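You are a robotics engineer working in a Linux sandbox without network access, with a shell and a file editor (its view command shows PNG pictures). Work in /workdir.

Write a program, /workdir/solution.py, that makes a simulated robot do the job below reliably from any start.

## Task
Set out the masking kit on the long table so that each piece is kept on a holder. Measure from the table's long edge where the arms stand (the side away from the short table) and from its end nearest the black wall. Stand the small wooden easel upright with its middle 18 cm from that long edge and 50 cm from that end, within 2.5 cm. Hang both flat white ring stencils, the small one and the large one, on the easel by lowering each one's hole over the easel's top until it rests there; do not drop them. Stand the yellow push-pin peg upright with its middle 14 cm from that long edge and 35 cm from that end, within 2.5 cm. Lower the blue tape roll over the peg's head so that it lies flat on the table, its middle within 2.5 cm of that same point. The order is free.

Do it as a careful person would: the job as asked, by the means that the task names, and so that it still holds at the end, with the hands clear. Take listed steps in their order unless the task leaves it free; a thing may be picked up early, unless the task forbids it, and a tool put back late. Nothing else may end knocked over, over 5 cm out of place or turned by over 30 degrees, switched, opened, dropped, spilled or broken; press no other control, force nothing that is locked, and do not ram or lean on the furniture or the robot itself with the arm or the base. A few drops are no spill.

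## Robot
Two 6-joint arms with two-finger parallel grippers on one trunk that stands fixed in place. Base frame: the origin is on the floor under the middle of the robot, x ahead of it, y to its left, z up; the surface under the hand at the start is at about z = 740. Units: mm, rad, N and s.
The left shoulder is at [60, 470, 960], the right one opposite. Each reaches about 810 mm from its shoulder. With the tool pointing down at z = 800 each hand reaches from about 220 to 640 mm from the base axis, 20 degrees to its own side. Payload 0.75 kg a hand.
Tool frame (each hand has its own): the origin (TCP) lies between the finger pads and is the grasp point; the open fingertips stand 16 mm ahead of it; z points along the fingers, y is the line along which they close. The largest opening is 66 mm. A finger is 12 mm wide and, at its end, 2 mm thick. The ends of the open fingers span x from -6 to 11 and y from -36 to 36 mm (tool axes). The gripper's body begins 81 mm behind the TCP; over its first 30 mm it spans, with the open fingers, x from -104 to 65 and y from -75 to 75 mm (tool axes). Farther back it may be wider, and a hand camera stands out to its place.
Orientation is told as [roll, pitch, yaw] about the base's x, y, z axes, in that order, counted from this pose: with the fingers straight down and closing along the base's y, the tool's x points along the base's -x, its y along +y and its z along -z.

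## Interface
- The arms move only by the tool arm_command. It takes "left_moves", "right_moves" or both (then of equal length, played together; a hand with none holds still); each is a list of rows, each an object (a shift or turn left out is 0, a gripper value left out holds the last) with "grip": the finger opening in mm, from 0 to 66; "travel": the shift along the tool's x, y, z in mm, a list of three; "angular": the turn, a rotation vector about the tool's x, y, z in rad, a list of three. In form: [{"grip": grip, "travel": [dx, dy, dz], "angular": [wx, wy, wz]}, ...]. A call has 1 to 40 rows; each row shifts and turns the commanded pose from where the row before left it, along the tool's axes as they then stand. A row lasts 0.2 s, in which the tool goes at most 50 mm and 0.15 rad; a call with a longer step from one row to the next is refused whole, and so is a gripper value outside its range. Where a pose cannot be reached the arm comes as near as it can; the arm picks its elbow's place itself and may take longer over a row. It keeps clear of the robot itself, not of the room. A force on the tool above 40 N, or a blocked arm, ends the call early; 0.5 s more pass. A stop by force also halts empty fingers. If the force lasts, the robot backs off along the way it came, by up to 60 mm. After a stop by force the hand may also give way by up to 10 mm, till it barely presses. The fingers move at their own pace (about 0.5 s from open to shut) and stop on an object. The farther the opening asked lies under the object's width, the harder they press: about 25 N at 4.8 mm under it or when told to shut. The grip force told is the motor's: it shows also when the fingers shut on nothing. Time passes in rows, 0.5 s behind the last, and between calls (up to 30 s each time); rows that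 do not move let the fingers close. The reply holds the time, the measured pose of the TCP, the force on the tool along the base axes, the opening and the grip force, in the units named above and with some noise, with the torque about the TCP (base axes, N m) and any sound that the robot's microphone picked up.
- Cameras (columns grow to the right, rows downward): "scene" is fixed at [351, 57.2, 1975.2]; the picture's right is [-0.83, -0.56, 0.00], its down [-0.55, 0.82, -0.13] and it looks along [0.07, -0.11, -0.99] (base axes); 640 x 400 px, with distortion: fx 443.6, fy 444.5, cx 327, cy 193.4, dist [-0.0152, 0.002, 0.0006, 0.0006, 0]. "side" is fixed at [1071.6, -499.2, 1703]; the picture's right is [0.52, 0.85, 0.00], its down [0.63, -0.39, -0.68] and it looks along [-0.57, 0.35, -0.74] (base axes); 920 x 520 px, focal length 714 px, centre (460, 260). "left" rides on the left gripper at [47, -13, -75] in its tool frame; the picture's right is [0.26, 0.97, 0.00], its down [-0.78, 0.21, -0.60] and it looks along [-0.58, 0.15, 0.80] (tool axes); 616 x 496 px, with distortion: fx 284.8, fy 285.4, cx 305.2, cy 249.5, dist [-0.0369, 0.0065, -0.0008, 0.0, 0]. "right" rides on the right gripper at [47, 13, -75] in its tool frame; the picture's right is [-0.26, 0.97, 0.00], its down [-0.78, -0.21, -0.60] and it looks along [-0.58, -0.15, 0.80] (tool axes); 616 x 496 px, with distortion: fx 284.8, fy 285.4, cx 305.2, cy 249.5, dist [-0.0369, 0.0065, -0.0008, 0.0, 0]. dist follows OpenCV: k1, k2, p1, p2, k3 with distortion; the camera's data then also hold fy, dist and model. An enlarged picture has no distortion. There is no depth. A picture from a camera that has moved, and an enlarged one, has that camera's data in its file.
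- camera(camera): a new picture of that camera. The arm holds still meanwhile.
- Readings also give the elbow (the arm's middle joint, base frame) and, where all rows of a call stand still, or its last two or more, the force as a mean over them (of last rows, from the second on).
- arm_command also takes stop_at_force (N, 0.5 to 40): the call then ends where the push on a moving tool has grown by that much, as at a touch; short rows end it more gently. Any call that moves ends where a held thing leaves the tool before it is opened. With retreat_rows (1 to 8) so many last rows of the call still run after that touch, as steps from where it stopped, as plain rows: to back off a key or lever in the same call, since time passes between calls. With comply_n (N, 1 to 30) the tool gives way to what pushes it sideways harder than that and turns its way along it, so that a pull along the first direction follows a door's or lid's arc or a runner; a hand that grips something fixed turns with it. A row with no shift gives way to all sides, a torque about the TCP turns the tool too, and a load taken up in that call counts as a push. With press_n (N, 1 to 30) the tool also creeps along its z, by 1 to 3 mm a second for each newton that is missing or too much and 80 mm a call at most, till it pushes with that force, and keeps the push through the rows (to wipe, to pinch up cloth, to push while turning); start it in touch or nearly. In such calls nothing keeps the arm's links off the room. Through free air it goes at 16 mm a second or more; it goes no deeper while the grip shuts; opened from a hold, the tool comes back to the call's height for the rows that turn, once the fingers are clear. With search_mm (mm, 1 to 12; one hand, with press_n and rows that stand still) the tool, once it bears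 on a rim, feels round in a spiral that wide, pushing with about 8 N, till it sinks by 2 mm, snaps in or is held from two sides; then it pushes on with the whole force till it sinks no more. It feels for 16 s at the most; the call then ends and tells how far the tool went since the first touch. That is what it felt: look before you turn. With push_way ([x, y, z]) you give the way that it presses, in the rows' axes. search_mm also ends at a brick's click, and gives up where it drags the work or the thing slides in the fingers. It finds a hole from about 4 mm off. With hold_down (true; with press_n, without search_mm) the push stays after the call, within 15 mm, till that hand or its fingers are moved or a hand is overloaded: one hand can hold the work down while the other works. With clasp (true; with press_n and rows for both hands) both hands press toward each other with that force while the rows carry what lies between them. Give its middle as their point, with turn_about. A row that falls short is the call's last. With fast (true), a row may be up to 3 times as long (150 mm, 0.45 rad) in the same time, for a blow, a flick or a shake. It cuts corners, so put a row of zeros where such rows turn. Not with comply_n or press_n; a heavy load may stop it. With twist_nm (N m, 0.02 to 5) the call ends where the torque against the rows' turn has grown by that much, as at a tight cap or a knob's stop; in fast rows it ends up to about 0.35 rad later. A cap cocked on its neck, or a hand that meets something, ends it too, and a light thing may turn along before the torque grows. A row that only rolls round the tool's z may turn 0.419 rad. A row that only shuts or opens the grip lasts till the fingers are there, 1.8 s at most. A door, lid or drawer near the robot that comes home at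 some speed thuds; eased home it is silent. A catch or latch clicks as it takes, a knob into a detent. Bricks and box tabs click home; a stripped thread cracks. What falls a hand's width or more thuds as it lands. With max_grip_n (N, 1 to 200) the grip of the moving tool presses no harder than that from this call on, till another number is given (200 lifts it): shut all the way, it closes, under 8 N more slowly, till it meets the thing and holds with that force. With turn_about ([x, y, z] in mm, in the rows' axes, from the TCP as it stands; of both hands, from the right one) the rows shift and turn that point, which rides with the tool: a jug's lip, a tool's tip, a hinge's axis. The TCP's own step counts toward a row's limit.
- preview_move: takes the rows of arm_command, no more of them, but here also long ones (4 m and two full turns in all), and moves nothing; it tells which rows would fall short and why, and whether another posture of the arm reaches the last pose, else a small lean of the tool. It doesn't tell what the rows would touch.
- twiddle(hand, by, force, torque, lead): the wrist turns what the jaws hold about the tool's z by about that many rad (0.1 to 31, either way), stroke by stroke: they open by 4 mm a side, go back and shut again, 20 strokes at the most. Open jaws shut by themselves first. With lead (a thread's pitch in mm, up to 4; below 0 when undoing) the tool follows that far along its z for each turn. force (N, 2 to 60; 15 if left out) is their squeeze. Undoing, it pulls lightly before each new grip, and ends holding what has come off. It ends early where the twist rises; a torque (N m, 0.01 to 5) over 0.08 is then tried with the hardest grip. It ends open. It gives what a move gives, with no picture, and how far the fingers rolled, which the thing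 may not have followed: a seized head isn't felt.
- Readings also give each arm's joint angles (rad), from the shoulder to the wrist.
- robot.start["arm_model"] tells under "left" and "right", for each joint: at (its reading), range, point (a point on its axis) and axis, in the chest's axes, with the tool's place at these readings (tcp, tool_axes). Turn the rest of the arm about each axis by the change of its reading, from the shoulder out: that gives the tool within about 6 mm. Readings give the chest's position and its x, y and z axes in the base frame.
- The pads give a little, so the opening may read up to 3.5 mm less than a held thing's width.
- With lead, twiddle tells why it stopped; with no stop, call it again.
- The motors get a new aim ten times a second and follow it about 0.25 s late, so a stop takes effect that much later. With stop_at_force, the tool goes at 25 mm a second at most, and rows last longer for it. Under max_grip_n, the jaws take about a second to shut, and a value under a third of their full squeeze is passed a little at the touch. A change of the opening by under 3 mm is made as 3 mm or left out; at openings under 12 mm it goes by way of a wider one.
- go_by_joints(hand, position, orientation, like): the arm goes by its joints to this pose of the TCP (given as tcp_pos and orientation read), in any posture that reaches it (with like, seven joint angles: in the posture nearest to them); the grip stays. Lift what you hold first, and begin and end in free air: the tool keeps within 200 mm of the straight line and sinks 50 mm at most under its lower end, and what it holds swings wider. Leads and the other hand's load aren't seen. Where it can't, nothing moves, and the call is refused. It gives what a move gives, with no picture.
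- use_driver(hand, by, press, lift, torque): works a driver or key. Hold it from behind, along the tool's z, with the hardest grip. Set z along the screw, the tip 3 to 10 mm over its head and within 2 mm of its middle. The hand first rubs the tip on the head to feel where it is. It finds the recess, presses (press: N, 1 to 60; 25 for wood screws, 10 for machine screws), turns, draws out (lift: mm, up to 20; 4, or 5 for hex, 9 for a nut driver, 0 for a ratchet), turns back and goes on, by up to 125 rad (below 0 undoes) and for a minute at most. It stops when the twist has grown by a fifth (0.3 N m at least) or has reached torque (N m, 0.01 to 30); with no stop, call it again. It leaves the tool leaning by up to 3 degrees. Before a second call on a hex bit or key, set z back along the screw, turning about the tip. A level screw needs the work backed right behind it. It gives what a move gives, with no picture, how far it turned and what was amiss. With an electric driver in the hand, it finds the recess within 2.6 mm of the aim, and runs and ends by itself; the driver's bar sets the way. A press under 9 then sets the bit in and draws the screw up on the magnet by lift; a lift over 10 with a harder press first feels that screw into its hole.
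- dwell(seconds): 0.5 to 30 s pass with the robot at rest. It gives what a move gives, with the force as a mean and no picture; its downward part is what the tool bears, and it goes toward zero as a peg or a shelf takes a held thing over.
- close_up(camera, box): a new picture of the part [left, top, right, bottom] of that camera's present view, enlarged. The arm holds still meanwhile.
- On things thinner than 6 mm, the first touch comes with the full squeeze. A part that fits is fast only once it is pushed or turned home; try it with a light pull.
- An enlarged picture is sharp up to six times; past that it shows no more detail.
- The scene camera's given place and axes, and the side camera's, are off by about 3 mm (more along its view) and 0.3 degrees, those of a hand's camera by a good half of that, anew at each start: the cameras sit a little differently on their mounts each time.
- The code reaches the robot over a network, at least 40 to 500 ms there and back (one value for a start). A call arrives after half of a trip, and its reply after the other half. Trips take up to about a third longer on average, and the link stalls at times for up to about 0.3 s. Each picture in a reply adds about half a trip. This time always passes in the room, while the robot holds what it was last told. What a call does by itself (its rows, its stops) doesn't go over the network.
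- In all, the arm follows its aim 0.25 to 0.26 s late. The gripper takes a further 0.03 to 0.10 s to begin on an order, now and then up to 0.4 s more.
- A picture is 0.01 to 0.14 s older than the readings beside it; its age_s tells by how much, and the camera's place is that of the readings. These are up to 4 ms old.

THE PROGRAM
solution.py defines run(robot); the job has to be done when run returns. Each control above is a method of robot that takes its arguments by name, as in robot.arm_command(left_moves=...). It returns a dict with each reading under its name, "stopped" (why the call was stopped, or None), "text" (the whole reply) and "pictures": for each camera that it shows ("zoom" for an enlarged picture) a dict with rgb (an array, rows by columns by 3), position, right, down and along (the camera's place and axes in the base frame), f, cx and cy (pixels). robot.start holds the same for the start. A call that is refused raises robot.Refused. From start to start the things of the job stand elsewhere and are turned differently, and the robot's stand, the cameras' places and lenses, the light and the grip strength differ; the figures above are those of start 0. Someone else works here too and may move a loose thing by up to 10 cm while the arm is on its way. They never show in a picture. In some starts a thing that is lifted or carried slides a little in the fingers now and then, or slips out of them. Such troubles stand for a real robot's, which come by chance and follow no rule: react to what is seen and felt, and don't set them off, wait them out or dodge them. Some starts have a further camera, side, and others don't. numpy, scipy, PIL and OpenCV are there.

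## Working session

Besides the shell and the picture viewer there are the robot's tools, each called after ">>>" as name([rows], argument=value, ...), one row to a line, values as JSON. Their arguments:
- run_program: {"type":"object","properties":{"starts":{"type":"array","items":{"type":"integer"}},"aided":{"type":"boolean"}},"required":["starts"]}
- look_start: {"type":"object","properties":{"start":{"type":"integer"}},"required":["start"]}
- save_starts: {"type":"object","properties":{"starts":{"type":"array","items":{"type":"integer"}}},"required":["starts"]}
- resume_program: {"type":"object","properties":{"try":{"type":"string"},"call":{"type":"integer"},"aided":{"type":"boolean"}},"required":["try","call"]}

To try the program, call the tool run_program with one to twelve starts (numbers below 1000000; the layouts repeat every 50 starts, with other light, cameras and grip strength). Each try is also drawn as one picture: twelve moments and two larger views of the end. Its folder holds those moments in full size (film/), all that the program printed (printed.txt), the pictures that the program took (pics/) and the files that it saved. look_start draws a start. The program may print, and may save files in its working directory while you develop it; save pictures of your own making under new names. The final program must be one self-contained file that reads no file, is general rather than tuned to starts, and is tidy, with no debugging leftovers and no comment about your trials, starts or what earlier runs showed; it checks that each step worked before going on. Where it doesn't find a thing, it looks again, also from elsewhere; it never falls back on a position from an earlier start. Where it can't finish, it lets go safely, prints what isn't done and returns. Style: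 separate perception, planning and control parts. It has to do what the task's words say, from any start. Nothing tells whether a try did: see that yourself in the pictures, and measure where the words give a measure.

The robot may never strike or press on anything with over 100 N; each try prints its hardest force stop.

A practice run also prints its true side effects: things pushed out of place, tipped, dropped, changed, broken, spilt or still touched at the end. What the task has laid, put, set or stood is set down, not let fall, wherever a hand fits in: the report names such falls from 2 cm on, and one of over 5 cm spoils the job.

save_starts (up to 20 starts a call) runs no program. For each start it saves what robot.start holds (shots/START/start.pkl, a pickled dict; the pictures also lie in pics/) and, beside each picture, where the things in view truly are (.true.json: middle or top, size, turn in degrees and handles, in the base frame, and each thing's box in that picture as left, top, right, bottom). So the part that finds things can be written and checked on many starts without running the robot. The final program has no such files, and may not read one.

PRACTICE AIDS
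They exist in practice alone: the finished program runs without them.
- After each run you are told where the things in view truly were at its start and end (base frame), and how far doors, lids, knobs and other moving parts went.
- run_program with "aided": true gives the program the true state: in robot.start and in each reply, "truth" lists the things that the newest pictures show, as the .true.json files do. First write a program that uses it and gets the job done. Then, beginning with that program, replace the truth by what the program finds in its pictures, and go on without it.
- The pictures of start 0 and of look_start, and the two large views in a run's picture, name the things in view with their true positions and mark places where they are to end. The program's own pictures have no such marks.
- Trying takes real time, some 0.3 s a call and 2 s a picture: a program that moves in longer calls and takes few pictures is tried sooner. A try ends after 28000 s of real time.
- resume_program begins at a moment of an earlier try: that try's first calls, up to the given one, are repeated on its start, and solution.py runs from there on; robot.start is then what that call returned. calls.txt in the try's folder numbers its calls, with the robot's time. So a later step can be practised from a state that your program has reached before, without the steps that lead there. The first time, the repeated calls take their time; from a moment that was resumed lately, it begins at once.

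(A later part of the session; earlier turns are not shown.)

```bash
cd /workdir; sed -n 1,420p solution.py
```

```text
"""Sets out the masking kit: easel and peg on their marks, rings on the easel, tape round the peg.

All places are told in the frame of a flat map of the table that the scene camera gives at the
beginning. Each arm learns where its hand truly is in that frame by matching the pictures of its
own camera with the map. Units: mm, rad, N, s.
"""
import collections
import contextlib
import copy
import dataclasses
import functools
import itertools

import cv2
import numpy as np
from scipy.optimize import least_squares
from scipy.spatial import ConvexHull, KDTree
from scipy.spatial.transform import Rotation

TABLE_Z = 740.0
UP = np.array([0.0, 0.0, 1.0])
HANDS = ("left", "right")


class Setback(Exception):
    """A step did not work out; the job looks afresh and tries again."""


# ======================================================================================
# Geometry
# ======================================================================================

def pose(rotation=np.eye(3), place=(0, 0, 0)):
    """4x4 poses from rotations and places; leading axes are broadcast."""
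    rotation, place = np.asarray(rotation, float), np.asarray(place, float)
    out = np.zeros(np.broadcast_shapes(rotation.shape[:-2], place.shape[:-1]) + (4, 4))
    out[..., :3, :3], out[..., :3, 3], out[..., 3, 3] = rotation, place, 1
    return out


def shift(x=0.0, y=0.0, z=0.0):
    return pose(place=(x, y, z))


def about(axis, angle):
    """Rotation matrices about the x (0), y (1) or z (2) axis."""
    angle = np.asarray(angle, float)
    i, j = (axis + 1) % 3, (axis + 2) % 3
    out = np.zeros(angle.shape + (3, 3))
    out[..., axis, axis] = 1
    out[..., i, i] = out[..., j, j] = np.cos(angle)
    out[..., j, i], out[..., i, j] = np.sin(angle), -np.sin(angle)
    return out


def inverse(frame):
    back = np.swapaxes(frame[..., :3, :3], -1, -2)
    return pose(back, -(back @ frame[..., :3, 3:])[..., 0])


def carry(frame, points):
    """Points (n, 3) given in a frame, or in each of several, told in the frame's parent."""
    return points @ np.swapaxes(frame[..., :3, :3], -1, -2) + frame[..., None, :3, 3]


def twist(six):
    """The pose for a rotation vector followed by a place."""
    return pose(cv2.Rodrigues(np.array(six[:3], float))[0], six[3:])


def turn_between(a, b):
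    """The rotation vector, in a's axes, that turns pose a into pose b."""
    return Rotation.from_matrix(a[:3, :3].T @ b[:3, :3]).as_rotvec()


def distance(a, b):
    return float(np.linalg.norm(a[:3, 3] - b[:3, 3]))


def apart(a, b):
    """The distance of two poses as seen from above."""
    return float(np.linalg.norm(a[:2, 3] - b[:2, 3]))


def is_upright(frame):
    return frame[2, 2] > 0.99


def heading(frame):
    return np.arctan2(frame[..., 1, 0] - frame[..., 0, 1], frame[..., 0, 0] + frame[..., 1, 1])


def on_table(x, y, yaw=0.0):
    return pose(about(2, yaw), np.stack(np.broadcast_arrays(x, y, TABLE_Z), -1))


def raised(frame, height):
    return pose(place=np.multiply.outer(height, UP)) @ frame


def dot(a, b):
    return (a * b).sum(-1, keepdims=True)


def unit(vectors):
    return vectors / np.maximum(np.linalg.norm(vectors, axis=-1, keepdims=True), 1e-9)


def circle(count):
    angle = np.arange(count) * 2 * np.pi / count
    return np.stack([np.cos(angle), np.sin(angle), 0 * angle], -1)


def box_corners(xs, ys, zs):
    return np.array(list(itertools.product(xs, ys, zs)), float)


def line_of_poses(a, b, step=10.0):
    """Poses from a (left out) to b on a straight line, about `step` mm apart."""
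    turn = turn_between(a, b)
    count = int(max(distance(a, b), 200 * np.linalg.norm(turn)) / step) + 1
    part = np.arange(1, count + 1)[:, None] / count
    return pose(a[:3, :3] @ Rotation.from_rotvec(part * turn).as_matrix(),
                a[:3, 3] + part * (b[:3, 3] - a[:3, 3]))


def path_through(poses, step=10.0):
    legs = [line_of_poses(a, b, step) for a, b in zip(poses, poses[1:])]
    return np.concatenate([poses[0][None]] + legs)


def tool_reading(reply, hand):
    turn = Rotation.from_euler("xyz", reply[hand + "_orientation"]).as_matrix()
    return pose(turn @ about(1, np.pi), reply[hand + "_tcp_pos"])


class Kinematics:
    """One arm with a ball wrist. `base`, `offsets` and `mount` hold what calibration finds:
    the robot's pose in the map, the joints' zero errors and the hand camera's mounting error."""

    JOINTS = [0, 1, 3, 4, 5, 6]

    def __init__(self, start, hand):
        model = start["arm_model"][hand]
        at, self.limits, points, axes = (np.array(model[key], float)[self.JOINTS]
                                         for key in ("at", "range", "point", "axis"))
        frame, straight = shift(*start["chest position"]), []
        for angle, point, axis in zip(at, points, unit(axes)):
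            straight.append(carry(frame, point[None])[0])
            frame = frame @ shift(*point) @ twist([*(-angle * axis), 0, 0, 0]) @ shift(*-point)
        side = np.sign(axes[0, 2])
        self.signs = np.array([side, 1, 1, side, 1, side])
        self.shoulder = straight[1]
        upper = straight[2] - straight[1]
        self.upper, self.crook = np.hypot(upper[0], upper[2]), np.arctan2(upper[0], upper[2])
        self.fore = np.linalg.norm(straight[4] - straight[2])
        self.hand = np.linalg.norm(np.array(model["tcp"]) - points[4])
        self.base, self.offsets, self.mount = np.eye(4), np.zeros(6), np.eye(4)
        self.seat = inverse(tool_reading(start, hand)) @ View(start["pictures"][hand]).place

    def nominal(self, joints):
        """The tool's pose as the robot itself reckons it."""
        a = np.moveaxis(joints * self.signs, -1, 0)
        first, second = a[1] + self.crook, a[1] + a[2]
        out = self.upper * np.sin(first) + self.fore * np.sin(second)
        up = self.upper * np.cos(first) + self.fore * np.cos(second)
        wrist = self.shoulder + np.stack([out * np.cos(a[0]), out * np.sin(a[0]), up], -1)
        turn = about(2, a[0]) @ about(1, second) @ about(2, a[3]) @ about(1, a[4]) @ about(2, a[5])
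        return pose(turn, wrist + self.hand * turn[..., 2])

    def tool(self, joints):
        """The tool's true pose in the map."""
        return self.base @ self.nominal(joints + self.offsets)

    def camera(self, joints):
        """The hand camera's true pose in the map."""
        return self.tool(joints) @ self.mount @ self.seat

    def joints(self, tool):
        """The joint readings at which the tool truly has a pose."""
        return self.solve(inverse(self.base) @ tool) - self.offsets

    def solve(self, tool):
        """The joints for a pose as the robot reckons it, elbow up; NaN beyond reach."""
        wrist = tool[..., :3, 3] - self.hand * tool[..., :3, 2] - self.shoulder
        waist = np.arctan2(wrist[..., 1], wrist[..., 0])
        out = np.hypot(wrist[..., 0], wrist[..., 1])
        cosine = ((out ** 2 + wrist[..., 2] ** 2 - self.upper ** 2 - self.fore ** 2)
                  / (2 * self.upper * self.fore))
        bend = np.arccos(np.where(np.abs(cosine) < 1, cosine, np.nan))
        first = np.arctan2(out, wrist[..., 2]) - np.arctan2(
            self.fore * np.sin(bend), self.upper + self.fore * np.cos(bend))
        rest = about(1, -first - bend) @ about(2, -waist) @ tool[..., :3, :3]
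        angles = np.stack([waist, first - self.crook, bend + self.crook,
                           np.arctan2(rest[..., 1, 2], rest[..., 0, 2]),
                           np.arccos(np.clip(rest[..., 2, 2], -1, 1)),
                           np.arctan2(rest[..., 2, 1], -rest[..., 2, 0])], -1)
        return angles * self.signs

    def slack(self, joints):
        """How far (rad) a posture is from joint limits, a straight wrist and a stretched elbow;
        near the last, the joints' friction reads as a large force on the tool."""
        room = np.minimum(joints - self.limits[:, 0], self.limits[:, 1] - joints).min(-1)
        room = np.minimum.reduce([room, 0.55 * (joints[..., 2] - self.crook - 0.45),
                                  joints[..., 4] - 0.15, 1.9 - np.abs(joints[..., 3])])
        return np.nan_to_num(room, nan=-1.0)

    @staticmethod
    def swung_up(joints, angles):
        """Postures with the whole arm swung up from the shoulder by each of the angles."""
        return joints[..., None, :] - np.outer(angles, np.eye(6)[1])

    def pointing(self, place, lean=0.0, roll=0.0):
        """A tool pose at a place, its fingers leaning away from the shoulder."""
        bearing = np.arctan2(place[1] - self.shoulder[1], place[0] - self.shoulder[0])
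        return pose(about(2, bearing) @ about(1, np.pi - lean) @ about(2, roll), place)


# ======================================================================================
# Models of the kit and of the gripper
# ======================================================================================

SPINS = pose(about(2, np.radians(np.arange(0, 360, 15))))


class Shape:
    """A thing's build in its own frame (origin under its middle, z up): outline samples for
    the cameras, convex pieces filled with balls (x, y, z, radius), and the poses in which it
    rests on a table, the upright one first."""

    def __init__(self, name, colour, contrast, is_round):
        self.name, self.colour, self.contrast, self.is_round = name, colour, contrast, is_round
        self.far, self.near, self.tangent, self.outward = np.zeros((4, 0, 3))
        self.girth, self.balls, self.pieces = np.zeros(0), np.zeros((0, 4)), []
        self.rests = [np.eye(4)]

    def add_samples(self, far, near, tangent, outward, girth):
        far, near, tangent, outward = np.broadcast_arrays(far, near, tangent, outward)
        self.far, self.near = np.vstack([self.far, far]), np.vstack([self.near, near])
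        self.tangent = np.vstack([self.tangent, tangent])
        self.outward = np.vstack([self.outward, outward])
        self.girth = np.r_[self.girth, np.full(len(far), girth)]

    def add_flanks(self, a, b, radius, count):
        """The two sides of a cylinder between two points."""
        points = np.linspace(a, b, count + 2)[1:-1]
        for side in (1, -1):
            self.add_samples(points, points, side * unit(np.subtract(b, a)), np.zeros(3), radius)

    def add_rod(self, a, b, radius, count):
        self.add_flanks(a, b, radius, count)
        along = unit(np.subtract(b, a))
        out = unit(np.cross(along, circle(8)))
        self.add_samples(b + radius * out, b + radius * out, np.cross(along, out), out, 0)
        self.add_piece(np.linspace(a, b - along * 2, 48), radius)

    def add_rim(self, far, near, count, hole=False):
        """A round edge: (radius, height) of the circle that makes the outline on the side
        away from the camera, and of the one that does on the side towards it."""
        out = circle(count)
        self.add_samples(out * far[0] + UP * far[1], out * near[0] + UP * near[1],
                         np.cross(UP, out), -out if hole else out, 0)

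    def add_board(self, low, high):
        corners = np.array([[low[0], low[1], 0], [high[0], low[1], 0],
                            [high[0], high[1], 0], [low[0], high[1], 0]], float)
        for a, b in zip(corners, np.roll(corners, -1, 0)):
            points = np.linspace(a, b, int(np.linalg.norm(b - a) / 8) + 2)[1:-1]
            self.add_samples(points + UP * high[2], points + UP * low[2], unit(b - a),
                             np.cross(unit(b - a), UP), 0)
        spans = (np.linspace(a + 2.5, b - 2.5, n) for a, b, n in zip(low, high, (17, 5, 1)))
        self.add_piece(box_corners(*spans), 2.5)

    def add_band(self, radii, heights, radius):
        """A flat ring's body, sector by sector."""
        spokes = circle(24)
        for pair in zip(spokes, np.roll(spokes, 1, 0)):
            self.add_piece([spoke * r + UP * z for spoke in pair for r in radii for z in heights],
                           radius)

    def add_piece(self, centres, radius):
        self.pieces.append((np.array(centres, float), radius))
        balls = np.c_[centres, np.full(len(centres), radius)]
        self.balls = np.unique(np.vstack([self.balls, balls]), axis=0)

    def add_rest(self, up):
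        """A way to lie toppled: with this direction of the thing's own pointing upward."""
        turn = twist([*(unit(np.cross(up, UP)) * np.arccos(unit(up)[2])), 0, 0, 0])
        x, y, z, radius = self.balls_at(turn).T
        self.rests.append(shift(-x.mean(), -y.mean(), (radius - z).max()) @ turn)

    @property
    def radius(self):
        return (np.hypot(*self.balls.T[:2]) + self.balls[:, 3]).max()

    @property
    def height(self):
        return (self.balls[:, 2] + self.balls[:, 3]).max()

    def balls_at(self, frame):
        return np.c_[carry(frame, self.balls[:, :3]), self.balls[:, 3]]

    def nearest_rest(self, frame):
        rests = np.concatenate([rest @ SPINS[:None if self.is_round else 1] for rest in self.rests])
        return rests[(rests[:, 2, :3] @ frame[2, :3]).argmax()]

    def at_rest(self, frame):
        """The pose nearest to a given one in which the thing rests on the table."""
        rest = self.nearest_rest(frame)
        spot = frame @ inverse(rest)
        return on_table(*spot[:2, 3], heading(spot)) @ rest

    def outline(self, frames, eye, some=slice(None)):
        """Outline points and their outward ways as seen from `eye`, in the thing's frame."""
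        sight = carry(inverse(frames), eye[None]) - self.far[some]
        facing = dot(sight, self.outward[some]) * sight[..., 2:] > 0
        across = unit(np.cross(self.tangent[some], sight))
        outward = np.where(dot(across, self.outward[some]) < 0, -across, across)
        points = np.where(facing, self.near[some], self.far[some])
        return points + self.girth[some, None] * outward, outward

    def covers(self, frame, eye, points):
        """Whether points of the thing's frame are in line with its own body, seen from `eye`."""
        eye = carry(inverse(frame), eye[None])
        rays = unit(points - eye)[:, None]
        spans = np.linalg.norm(np.cross(rays, self.balls[:, :3] - eye), axis=-1)
        return (spans < self.balls[:, 3] + 0.8).any(1)


LEGS = np.array([[[40.5, -37.5, 1], [8, -2, 140]], [[-40.5, -37.5, 1], [-8, -2, 140]],
                 [[0, 48.8, 1], [0, 0, 135]]])
LEG_RADIUS = 3.3
LEDGE = np.array([[-50, -52, 30.5], [50, -28, 35.5]])
RING_WALL, RING_THICKNESS = 20.0, 4.0
TAPE_BORE, TAPE_RADIUS, TAPE_HEIGHT = 32.0, 45.0, 24.0


def make_easel():
    easel = Shape("easel", "warm", 0.2, False)
    for foot, top in LEGS:
        easel.add_rod(foot, top, LEG_RADIUS, 14)
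    easel.add_board(*LEDGE)
    for up in ([0, 0.916, -0.402], [0.824, -0.546, -0.153], [-0.824, -0.546, -0.153]):
        easel.add_rest(np.array(up))
    return easel


def make_ring(name, bore):
    ring = Shape(name, "bright", 0.035, True)
    ring.bore = bore
    ring.add_rim((bore + RING_WALL - 0.4, 3.2), (bore + RING_WALL - 0.4, 2.3), 48)
    ring.add_rim((bore, 3.8), (bore, 3.5), 48, hole=True)
    ring.add_band((bore + 2, bore + RING_WALL - 2), [2], 2)
    return ring


def make_peg():
    peg = Shape("peg", "yellow", 0.2, True)
    peg.add_rim((10.7, 29.5), (11.6, 0), 32)
    for low, high, radius, count in ((0, 3.5, 11.6, 6), (9, 21, 6.3, 5), (27, 30, 10.6, 6)):
        peg.add_flanks(low * UP, high * UP, radius, count)
    peg.add_piece(np.vstack([circle(8) * 7.4 + UP * height for height in (4, 26)]), 4)
    peg.add_rest(np.array([1, 0, 0]))
    return peg


def make_tape():
    tape = Shape("tape roll", "blue", 0.2, True)
    tape.add_rim((TAPE_RADIUS, 22.4), (TAPE_RADIUS, 0), 48)
    tape.add_rim((TAPE_BORE + 4, 23.4), (TAPE_BORE + 4, 23.4), 48, hole=True)
    tape.add_band([38.5], (6.5, 17.5), 6.5)
    return tape


EASEL, PEG, TAPE = make_easel(), make_peg(), make_tape()
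LARGE_RING, SMALL_RING = make_ring("large ring", 45.0), make_ring("small ring", 30.0)
RINGS = (LARGE_RING, SMALL_RING)
KIT = (EASEL, PEG, TAPE) + RINGS

# Where things are to stand: (from the long edge, from the end).
EASEL_MARK, PEG_MARK = (180.0, 500.0), (140.0, 350.0)

FULL_OPENING = 66.0
# Cuts across a finger: (z, least x, most x, thickness).
FINGER_CUTS = ((16, -2, 8.5, 2.5), (0, -6, 14, 9), (-20, -13, 20, 19), (-40, -22, 27, 28),
               (-54, -26, 29, 30), (-76, -19, 21, 30))
# The slab that the arms are mounted on, in the robot's frame.
STAND = box_corners((-200, 188), (-620, 620), (800, 862))


def finger_corners(opening):
    """Corner points of the two fingers, in tool axes."""
    finger = np.vstack([box_corners((left, right), (opening / 2, opening / 2 + thickness), [z])
                        for z, left, right, thickness in FINGER_CUTS])
    return [finger, finger * [1, -1, 1]]


@functools.cache
def gripper_corners(opening):
    """Convex parts of the gripper: fingers, rail, bracket, hand camera and wrist."""
    rail = np.vstack([box_corners((-19, 22), (-77, 77), (-102, -74)),
                      box_corners((-36, 33), (-40, 40), (-104, -96))])
    bracket = np.vstack([box_corners([x], (-22, 22), [z]) for x, z in (
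        (-100, -94), (-111, -112), (-111, -123), (-73, -139), (-25, -135), (-25, -85))])
    return finger_corners(opening) + [rail, bracket, box_corners((20, 66), (-35, 35), (-94, -70)),
                                      box_corners((-32, 32), (-32, 32), (-235, -100))]


# ======================================================================================
# Perception: pictures, the table and the hands' true poses
# ======================================================================================

def white_balance(picture):
    """The gains of red, green and blue under which a camera shows the room as grey on the whole."""
    rgb = np.asarray(picture["rgb"], np.float32).reshape(-1, 3)
    rgb = rgb[(rgb.mean(1) > 30) & (rgb.max(1) < 250)] + 1
    return np.median(rgb.mean(1, keepdims=True) / rgb, axis=0)


class View:
```

```bash
cd /workdir; sed -n 420,900p solution.py
```

```text
class View:
    """A picture with its camera; `place` is the camera's pose in the map."""

    def __init__(self, picture, gains=1.0):
        rgb = np.asarray(picture["rgb"], np.float32)
        self.rgb, self.glare = rgb * gains, (np.median(rgb, -1) > 245).astype(np.float32)
        self.focal = np.array([picture["f"], picture.get("fy", picture["f"])])
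        self.centre = np.array([picture["cx"], picture["cy"]]) - 0.5
        self.dist = np.array(picture.get("dist", np.zeros(5)), float)
        axes = np.array([picture["right"], picture["down"], picture["along"]]).T
        self.place = pose(Rotation.from_matrix(axes).as_matrix(), picture["position"])
        self.clear = np.pad(np.ones(np.subtract(self.rgb.shape[:2], 4), np.float32), 2)
        self.channels = {}

    @property
    def eye(self):
        return self.place[:3, 3]

    def project(self, points):
        local = (points - self.eye) @ self.place[:3, :3]
        x, y = np.moveaxis(local[..., :2] / np.maximum(local[..., 2:], 1.0), -1, 0)
        k1, k2, p1, p2, _ = self.dist
        r2 = np.minimum(x * x + y * y, 4)
        stretch = 1 + r2 * (k1 + r2 * k2)
        u = x * stretch + 2 * p1 * x * y + p2 * (r2 + 2 * x * x)
        v = y * stretch + 2 * p2 * x * y + p1 * (r2 + 2 * y * y)
        return np.clip(np.stack([u, v], -1) * self.focal + self.centre, -3000, 3000)

    def pixel_size(self, points):
        """How many mm a pixel covers at these points."""
        return np.maximum((points - self.eye) @ self.place[:3, 2], 1.0) / self.focal[0]

    def hide(self, points, margin):
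        """Marks the part of the picture that a convex body covers, and `margin` mm around it."""
        hull = cv2.convexHull(self.project(points).round().astype(np.int32))
        width = 2 * margin / max(np.median(self.pixel_size(points)), 0.2)
        cv2.fillConvexPoly(self.clear, hull, 0)
        cv2.polylines(self.clear, [hull], True, 0, int(width) + 1)

    def without(self, things):
        """The same view with the given things (shape: pose) hidden."""
        view = copy.copy(self)
        view.clear = self.clear.copy()
        for shape, frame in things.items():
            for centres, radius in shape.pieces:
                view.hide(carry(frame, centres), radius + 1.5)
        return view

    def channel(self, colour):
        """A log picture in which things of that colour stand out, whatever the exposure."""
        if colour not in self.channels:
            r, g, b = np.moveaxis(np.log(cv2.GaussianBlur(self.rgb, (0, 0), 0.7) + 12), -1, 0)
            self.channels[colour] = {
                "bright": (r + g + b) / 3, "warm": np.minimum(r - b, 0.9), "blue": b - r,
                "yellow": np.clip(np.minimum(r, g) - b, 0.1, 1.1)}[colour]
        return self.channels[colour]


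def sample(image, pixels, outside=0.0):
    """Interpolated values of an image at pixel places (n, m, 2)."""
    pixels = np.asarray(pixels, np.float32)
    return cv2.remap(image, pixels[..., 0], pixels[..., 1], cv2.INTER_LINEAR, borderValue=outside)


def masked_blur(image, mask, sigma):
    weight = cv2.GaussianBlur(mask, (0, 0), sigma)
    return cv2.GaussianBlur(image * mask, (0, 0), sigma) / np.maximum(weight, 1e-3)


def peak_offset(before, at, after):
    """Where the parabola through three values has its top, counted from the middle one."""
    return np.clip(0.5 * (after - before) / np.maximum(2 * at - before - after, 1e-9), -0.5, 0.5)


class TableMap:
    """The table top's brightness and fine pattern, seen from straight above."""

    CELL, PATCH = 1.5, 14
    AREA = ((120, 960), (-680, 680))
    RIM = 4.0   # along the long edge, the table's dark top shows this far beyond its paper cover

    def __init__(self, views):
        x, y = np.meshgrid(*(np.arange(*span, self.CELL) for span in self.AREA), indexing="ij")
        self.points = np.stack([x, y, np.full_like(x, TABLE_Z)], -1)
        *layers, seen = map(np.array, zip(*map(self.flatten, views)))
        weights = np.array([np.minimum(cv2.distanceTransform(part, cv2.DIST_L1, 3), 20)
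                            for part in seen.astype(np.uint8)])
        self.grey, self.pattern = (layers * weights).sum(1) / np.maximum(weights.sum(0), 1e-3)
        self.seen = seen.any(0)

    def flatten(self, view):
        """A view's brightness and pattern on the table's plane, and where they can be trusted."""
        pixels = view.project(self.points)
        drop = view.eye[2] - TABLE_Z
        seen = ((sample(view.clear, pixels) > 0.99)
                & (np.linalg.norm(self.points - view.eye, axis=-1) < 3 * drop))
        grey, mask = sample(view.channel("bright"), pixels), seen.astype(np.float32)
        return grey, (masked_blur(grey, mask, 0.9) - masked_blur(grey, mask, 6)) * mask, seen

    def match(self, view, reach):
        """Rays of a view (camera axes) and the map points that they show, looked for within
        `reach` mm of where the view's place puts them."""
        _, pattern, seen = self.flatten(view)
        half, far = self.PATCH, self.PATCH + int(reach / self.CELL)
        whole = cv2.blur((seen & self.seen).astype(np.float32), (2 * half + 1,) * 2) > 0.95
        detail = cv2.cornerMinEigenVal(pattern, 2 * half - 7, 3) * whole
        detail[:far], detail[-far - 1:], detail[:, :far], detail[:, -far - 1:] = 0, 0, 0, 0
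        corners = (detail == cv2.dilate(detail, np.ones((13, 13)))) & (detail > 2e-6)
        assumed, found = [], []
        for i, j in np.argwhere(corners)[np.argsort(-detail[corners])[:150]]:
            fit = cv2.matchTemplate(self.pattern[i - far:i + far + 1, j - far:j + far + 1],
                                    pattern[i - half:i + half + 1, j - half:j + half + 1],
                                    cv2.TM_CCOEFF_NORMED)
            a, b = np.unravel_index(fit.argmax(), fit.shape)
            if fit[a, b] > 0.6 and 0 < min(a, b) and max(a, b) < len(fit) - 1:
                moved = np.array([a + peak_offset(*fit[a - 1:a + 2, b]),
                                  b + peak_offset(*fit[a, b - 1:b + 2])]) - (far - half)
                assumed.append(self.points[i, j])
                found.append(self.points[i, j, :2] + self.CELL * moved)
        if len(found) >= 12:
            assumed, found = np.array(assumed), np.array(found)
            _, agree = cv2.findHomography(assumed[:, :2].copy(), found, cv2.RANSAC,
                                          1.5 + reach / 25)
            if agree is not None and agree.sum() >= 12:
                agree = agree.ravel() > 0
                return (assumed[agree] - view.eye) @ view.place[:3, :3], found[agree]
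        return None

    def darkest(self, views):
        """Each cell as dark as any view shows it; NaN where none does. Beyond the table's edges
        some view meets the black wall or the robot's stand, so the top stands out brightly."""
        darkest = np.where(self.seen, self.grey, np.nan)
        for grey, _, seen in map(self.flatten, views):
            grey -= np.median((grey - self.grey)[seen & self.seen])
            darkest = np.fmin(darkest, np.where(seen, grey, np.nan))
        return darkest

    def find_corner(self, views):
        """The table's corner as a frame: x runs away from the long edge, y away from the end."""
        darkest = self.darkest(views)

        def strongest_rise(axis, yaw, along):
            """Over the straight lines across an axis: the most rise in brightness, and where."""
            across = np.arange(*self.AREA[axis], 1.0)
            spots = np.zeros((len(across), len(along), 3))
            spots[..., axis], spots[..., 1 - axis] = across[:, None], along
            cells = (spots @ about(2, yaw).T - self.points[0, 0]) / self.CELL
            grey = sample(darkest, cells[..., 1::-1], np.nan)
            rise = np.nan_to_num(1 - np.exp(grey[:-6] - grey[6:])).clip(-0.5, 1).mean(1)
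            return rise.max(), across[3:-3][rise.argmax()], yaw

        front, edge, yaw = max(strongest_rise(0, yaw, np.arange(-400, 400, 4.0))
                               for yaw in np.arange(-0.12, 0.12, 0.002))
        side, end, _ = strongest_rise(1, yaw, np.arange(edge + 20, edge + 400, 2.0))
        if min(front, side) < 0.25:
            raise Setback("an edge of the table is not to be seen")
        return on_table(0, 0, yaw) @ shift(edge - self.RIM, end)


def landing_errors(place, rays, spots):
    """How far rays from a camera meet the table from the spots where they should."""
    ways = rays @ place[:3, :3].T
    return (place[:2, 3] + ways[:, :2] * (TABLE_Z - place[2, 3]) / ways[:, 2:] - spots).ravel()


def register(table_map, view):
    """Corrects a hand view's place by the table's pattern; gives the last matches, or None."""
    for reach in (60, 12, 5):
        matches = table_map.match(view, reach)
        if matches is None:
            return None
        fit = least_squares(lambda x: landing_errors(view.place @ twist(x), *matches),
                            np.zeros(6), loss="soft_l1", f_scale=0.5, x_scale=[0.01] * 3 + [1] * 3)
        view.place = view.place @ twist(fit.x)
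    return matches if len(matches[0]) >= 20 else None


def calibrate(arms, sightings):
    """Fits the robot's pose in the map, the joints' zero errors and the cameras' mounts to
    sightings (arm, joint readings, matches). Gives each sighting's median error in mm."""
    each = [0.05] * 6 + [0.003] * 3 + [1.8] * 3
    spread = np.array([0.006] * 3 + [10, 10, 4] + each * len(arms))

    def errors(x):
        values = x * spread
        base = on_table(500, 0) @ twist(values[:6]) @ inverse(on_table(500, 0))
        for arm, own in zip(arms, values[6:].reshape(len(arms), -1)):
            arm.kin.base, arm.kin.offsets, arm.kin.mount = base, own[:6], twist(own[6:])
        return [landing_errors(arm.kin.camera(joints), *matches)
                for arm, joints, matches in sightings]

    def residuals(x):
        return np.concatenate([x] + [np.arcsinh(e) * np.sqrt(24 / len(e)) for e in errors(x)])

    fit = least_squares(residuals, np.zeros(len(spread)))
    return [float(np.median(np.abs(e))) for e in errors(fit.x)]


# ======================================================================================
# Perception: the things
# ======================================================================================

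@dataclasses.dataclass
class Sighting:
    frame: np.ndarray   # the thing's pose
    support: float      # share of its visible outline that the pictures bear out
    visible: float      # share of its outline that is in view
    misfit: float       # how far its visible outline lies from the edges, on average


class Freedom:
    """How a fit may move a thing about a pivot, as three turns (rad) and three shifts (mm):
    the usual `spread` of each, and the `steps` of each that a first, coarse search tries."""

    def __init__(self, spread, steps):
        self.spread = np.array(spread)
        self.trials = np.array([twist(six) for six in itertools.product(*steps)])


SHIFTS, NUDGES = np.arange(-12, 13, 3.0), np.arange(-6, 7, 3.0)
TURNS, NONE = np.arange(-0.3, 0.31, 0.1), [0.0]
STANDING = Freedom((0.01, 0.01, 0.5, 30, 30, 1.5), (NONE, NONE, TURNS[1:-1], SHIFTS, SHIFTS, NONE))
HANGING = Freedom((0.3, 0.3, 0.3, 10, 10, 10), (NONE, NONE, NONE, SHIFTS, SHIFTS, NONE))
GRIPPED = Freedom((0.004, 0.004, 0.15, 4, 4, 1), (NONE, NONE, TURNS, NUDGES, NUDGES, NONE))
SLIDING = Freedom((0.05, 0.3, 0.1, 6, 2, 6), (NONE, TURNS, NONE, SHIFTS, NONE, SHIFTS))
WORK_AREA = ((170, 820), (-580, 520))
MISS = 1.6  # an edge farther than this from the outline does not bear it out


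def outline_scores(shape, frames, view, stride=1):
    """For each pose, how well the thing's colour ends at its outline (0 to 1)."""
    scores = []
    for some in np.array_split(frames, len(frames) // 500 + 1):
        points, outward = shape.outline(some, view.eye, slice(None, None, stride))
        inner, outer = (view.project(carry(some, points + step * outward)) for step in (-3.2, 3.2))
        image = view.channel(shape.colour)
        clear = sample(view.clear, inner) * sample(view.clear, outer)
        rise = np.clip((sample(image, inner) - sample(image, outer)) / shape.contrast / 2, -1, 1)
        scores.append((rise * clear).sum(1) / np.maximum(clear.sum(1), 0.5 * clear.shape[1]))
    return np.concatenate(scores)


def find_edges(shape, frame, view, reach):
    """Looks across the outline for the thing's true edge, up to `reach` mm away. Gives the
    points in the thing's frame, their normals and edge pixels, and which are found and visible."""
    points, outward = shape.outline(frame, view.eye)
    world = carry(frame, points)
    pixels, size = view.project(world), view.pixel_size(world)
    normal = unit(view.project(carry(frame, points + shape.tangent)) - pixels)[:, ::-1] * [1, -1]
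    normal *= np.sign(((view.project(carry(frame, points + outward)) - pixels) * normal)
                      .sum(-1, keepdims=True))
    pace = np.maximum(0.5, 0.35 / size)
    half = int(np.median(np.maximum(reach / size, 2) / pace)) + 4
    steps = np.arange(-half, half + 1)
    line = pixels[:, None] + (pace[:, None] * steps)[..., None] * normal[:, None]
    values, clear = sample(view.channel(shape.colour), line), sample(view.clear, line) > 0.99
    fall = (values[:, :-6] + values[:, 1:-5] + values[:, 2:-4]
            - values[:, 4:-2] - values[:, 5:-1] - values[:, 6:]) / 3
    fall *= clear[:, :-6] & clear[:, 6:]
    crest = (fall[:, 1:-1] >= fall[:, :-2]) & (fall[:, 1:-1] >= fall[:, 2:])
    merit = np.minimum(fall[:, 1:-1], 4 * shape.contrast) * (1 - 0.6 * np.abs(steps[4:-4]) / half)
    best, rows = (merit * crest).argmax(1) + 1, np.arange(len(points))
    offset = steps[3:-3][best] + peak_offset(*(fall[rows, best + k] for k in (-1, 0, 1)))
    visible = clear[:, half - 3] & clear[:, half + 3]
    if shape in (EASEL, PEG):
        visible &= ~shape.covers(frame, view.eye, points + 2.5 * outward)
    found = visible & crest[rows, best - 1] & (fall[rows, best] > 0.6 * shape.contrast)
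    visible &= found | (sample(view.glare, line)[:, [half - 3, half + 3]].max(1) < 0.5)
    return points, normal, pixels + (offset * pace)[:, None] * normal, found, visible


def edge_misses(frame, view, points, normal, edge):
    """How far outline points lie from their edges: in mm, or in pixels where those are coarse."""
    world = carry(frame, points)
    size = view.pixel_size(world)
    return ((view.project(world) - edge) * normal).sum(-1) * size / np.maximum(size, 0.7)


def fit_pose(shape, guess, view, freedom=STANDING, pivot=None):
    """Moves a guessed pose until the thing's outline lies on its edges in the picture."""
    pivot = pose(place=guess[:3, 3]) if pivot is None else pivot

    def moved(change):
        frame = pivot @ change @ inverse(pivot) @ guess
        if shape.is_round:
            return frame @ pose(about(2, -heading(inverse(guess) @ frame)))
        return frame

    trials = moved(freedom.trials)
    stray = np.linalg.norm(carry(trials - guess, shape.far), axis=-1).mean(-1)
    coarse = freedom.trials[(outline_scores(shape, trials, view) - 0.006 * stray).argmax()]
    change = np.r_[turn_between(np.eye(4), coarse), coarse[:3, 3]] / freedom.spread
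    for reach in (7, 5, 3, 2):
        *parts, found, _ = find_edges(shape, moved(twist(change * freedom.spread)), view, reach)

        def residuals(x, edges=tuple(part[found] for part in parts), scale=reach / 3):
            off = edge_misses(moved(twist(x * freedom.spread)), view, *edges)
            return np.r_[0.5 * np.sign(off) * scale * np.sqrt(np.log1p((off / scale) ** 2)), x]

        change = least_squares(residuals, change, max_nfev=12).x
    frame = moved(twist(change * freedom.spread))
    *parts, found, visible = find_edges(shape, frame, view, 2)
    misses = np.where(found, np.abs(edge_misses(frame, view, *parts)), np.inf)
    count = max(visible.sum(), 1)
    return Sighting(frame, (misses < MISS).sum() / count, visible.mean(),
                    np.minimum(misses[visible], MISS).sum() / count)


def fit_held(shape, guess, view, tool):
    """A held thing's pose; the farther from the guess, the clearer the evidence has to be.
    The closing fingers shift and turn a thing only as it stands on the table. Later it may
    slide or swing between the pads, except a ring, which is too thin for that."""
    pads = tool @ shift(3, 0, 8)
    best = fit_pose(shape, guess, view, GRIPPED, pose(guess[:3, :3], pads[:3, 3]))
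    if best.support < 0.8 and shape not in RINGS:
        slid = fit_pose(shape, guess, view, SLIDING, pads)
        best = slid if slid.support > best.support + 0.2 else best
    least_support = min(0.6 + distance(best.frame, guess) / 80, 0.85)
    return best.frame if best.support > least_support and best.visible > 0.1 else guess


def search_table(shape, rest, view, count=3):
    """The likeliest poses of a thing that rests on the table in a given way."""
    pitch = 4.0
    x, y = np.meshgrid(*(np.arange(*span, pitch) for span in WORK_AREA), indexing="ij")
    worth = np.ones(x.shape, bool)
    if shape in (EASEL, PEG):
        pixels = view.project(np.stack([x, y, np.full_like(x, TABLE_Z + shape.height / 4)], -1))
        tint = cv2.blur(sample(view.channel(shape.colour), pixels), (3, 3))
        patches = cv2.morphologyEx(tint, cv2.MORPH_TOPHAT, np.ones((13, 13)))
        strong = (patches > shape.contrast) & (sample(view.clear, pixels) > 0.99)
        across = int(2 * shape.radius / pitch) | 1
        disc = cv2.getStructuringElement(cv2.MORPH_ELLIPSE, (across, across))
        worth = cv2.dilate(strong.astype(np.uint8), disc) > 0
    yaws = [0.0] if shape.is_round and is_upright(rest) else np.arange(0, 2 * np.pi, np.pi / 18)
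    frames = np.concatenate([on_table(x[worth], y[worth], yaw) for yaw in yaws]) @ rest
    if not len(frames):
        return []
    frames = frames[np.argsort(-outline_scores(shape, frames, view, 5))[:3000]]
    scores, best = outline_scores(shape, frames, view), []
    while len(best) < count and scores.max() > 0.15:
        best.append(frames[scores.argmax()])
        alike = ((np.linalg.norm(frames[:, :3, 3] - best[-1][:3, 3], axis=1) < 15)
                 & ((frames * best[-1])[:, :3, :3].sum((1, 2)) > 2.6))
        scores[alike] = 0
    return best


class Cameras:
    """Takes pictures and hides the robot's own body in them."""

    def __init__(self, robot, arms):
        self.robot, self.arms = robot, arms
        self.lens = View(robot.start["pictures"]["scene"])
        self.size = np.array(self.lens.rgb.shape[1::-1])
        self.gains = {name: white_balance(picture)
                      for name, picture in robot.start["pictures"].items()}

    def masked(self, picture):
        view = View(picture, self.gains["scene"])
        view.hide(carry(self.arms[0].kin.base, STAND), 3)
        for arm in self.arms:
            for part in arm.body():
                view.hide(part, 4)
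        return view

    def overview(self):
        return self.masked(self.robot.camera(camera="scene")["pictures"]["scene"])

    def enlarged(self, middle, part):
        """That part of the scene camera's view around a pixel, kept within the view."""
        box = self.size * np.clip(part, 1 / 6, 1)
        corner = np.clip(middle - box / 2, 0, self.size - box)
        reply = self.robot.close_up(camera="scene",
                                    box=np.r_[corner, corner + box].astype(int).tolist())
        return self.masked(reply["pictures"]["zoom"])

    def quarters(self):
        return [self.enlarged(self.size * corner, 0.54)
                for corner in itertools.product((0, 1), repeat=2)]

    def close_view(self, shape, frame):
        middle = frame[:3, 3] + frame[:3, 2] * shape.height / 3
        span = 2 * (shape.radius + 35) / self.lens.pixel_size(middle)
        return self.enlarged(self.lens.project(middle), span / self.size[1])

    def hand_view(self, arm):
        """The picture of an arm's camera; its `joints` are the arm's at that moment."""
        view = View(self.robot.camera(camera=arm.hand)["pictures"][arm.hand], self.gains[arm.hand])
        view.joints = arm.kin.solve(view.place @ inverse(arm.kin.seat))
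        view.place = arm.kin.camera(view.joints)
        for finger in finger_corners(arm.gap):
            view.hide(carry(arm.kin.tool(view.joints), finger), 1.5)
        return view


# ======================================================================================
# Planning
# ======================================================================================

CARRY_HEIGHT = 25.0     # things travel this low wherever the way is free
APPROACH = 70.0         # the hand comes and goes this far along its fingers
RELEASE = 9.0           # the fingers open by this much to let go


@dataclasses.dataclass(eq=False)
class Hold:
    frame: np.ndarray   # the tool's pose in the thing's frame
    width: float        # what the fingers close on
    opening: float      # their opening on the way there
    cost: float


@dataclasses.dataclass
class Move:
    """A thing and the poses in which it may be let go."""
    shape: Shape
    goals: np.ndarray
    costs: np.ndarray
    entry: float        # the height above the table from which it is lowered
    base: Shape = None  # the thing that it is lowered over
    is_aside: bool = False


@dataclasses.dataclass
class Plan:
    arm: "Arm"
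    hold: Hold
    start: np.ndarray   # the thing's pose, for round things turned to suit the hold


def grasp_pose(point, closing, pointing, pad):
    """The tool pose that has the point `pad` of its own at a point of the thing."""
    turn = np.stack([np.cross(closing, pointing), closing, pointing], -1)
    return pose(turn, point - turn @ pad)


def leaning(closing, degrees):
    """The fingers' direction: as near to straight down as may be, then turned about `closing`."""
    down, angle = unit(closing * closing[2] - UP), np.radians(degrees)
    return np.cos(angle) * down + np.sin(angle) * np.cross(closing, down)


def wall_holds(inner, outer, floor, top):
    """Holds across a ring's wall, with the fingers' lowest corner `floor` above its underside."""
    width = outer - inner
    for lean, closing in itertools.product((0, 15, -15, 30, -30), ([1.0, 0, 0], [-1.0, 0, 0])):
        closing = np.array(closing)
        frame = grasp_pose(np.zeros(3), closing, leaning(closing, lean), np.zeros(3))
        finger = carry(frame, finger_corners(width)[0])
        finger = np.linspace(finger[:8], np.roll(finger[:8], 4, 0), 20).reshape(-1, 3)
        lowest = finger[:, 2].min()
        along = finger[finger[:, 2] - lowest < top - floor, 1]
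        frame = shift(inner + width / 2, -(along.min() + along.max()) / 2, floor - lowest) @ frame
        yield Hold(frame, width, width + 22, abs(lean) / 15)


def peg_holds():
    """Holds across the head. Flat ones by the fingertips reach farthest and set a toppled peg
    up; those on the foot and from end to end only serve to turn a toppled one round."""
    across = np.array([0, 1.0, 0])
    for lean in (0, 20, -20, 35, -35, 50, -50):
        frame = grasp_pose(28 * UP, across, leaning(across, lean), [3.5, 0, 0])
        yield Hold(frame, 22, 50, (lean / 37) ** 2)
    for (lean, height), side in itertools.product(((48, 28), (60, 28), (90, 2), (130, 2)), (1, -1)):
        frame = grasp_pose(height * UP, across, leaning(across, side * lean), [3.5, 0, 10])
        yield Hold(frame, 22.5, 50, 3)
    for closing in (UP, -UP):
        yield Hold(grasp_pose(15 * UP, closing, across, [3.5, 0, 10]), 30, 55, 3)


def easel_holds():
    """Holds on a single leg, from outside; the flattest serve for a toppled easel."""
    for (foot, top), swing, lean, side in itertools.product(
            LEGS, (0, 25, -25), (35, 50, 65, 100), (1, -1)):
        along = unit(top - foot)
        closing = Rotation.from_rotvec(along * np.radians(swing)).apply(unit(np.cross(along, UP)))
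        point = foot + along * (90 - foot[2]) / along[2]
        frame = grasp_pose(point, side * closing, leaning(closing, lean), [3.5, 0, 8])
        yield Hold(frame, 2 * LEG_RADIUS, 24, abs(lean - 45) / 20 + abs(swing) / 25)
```

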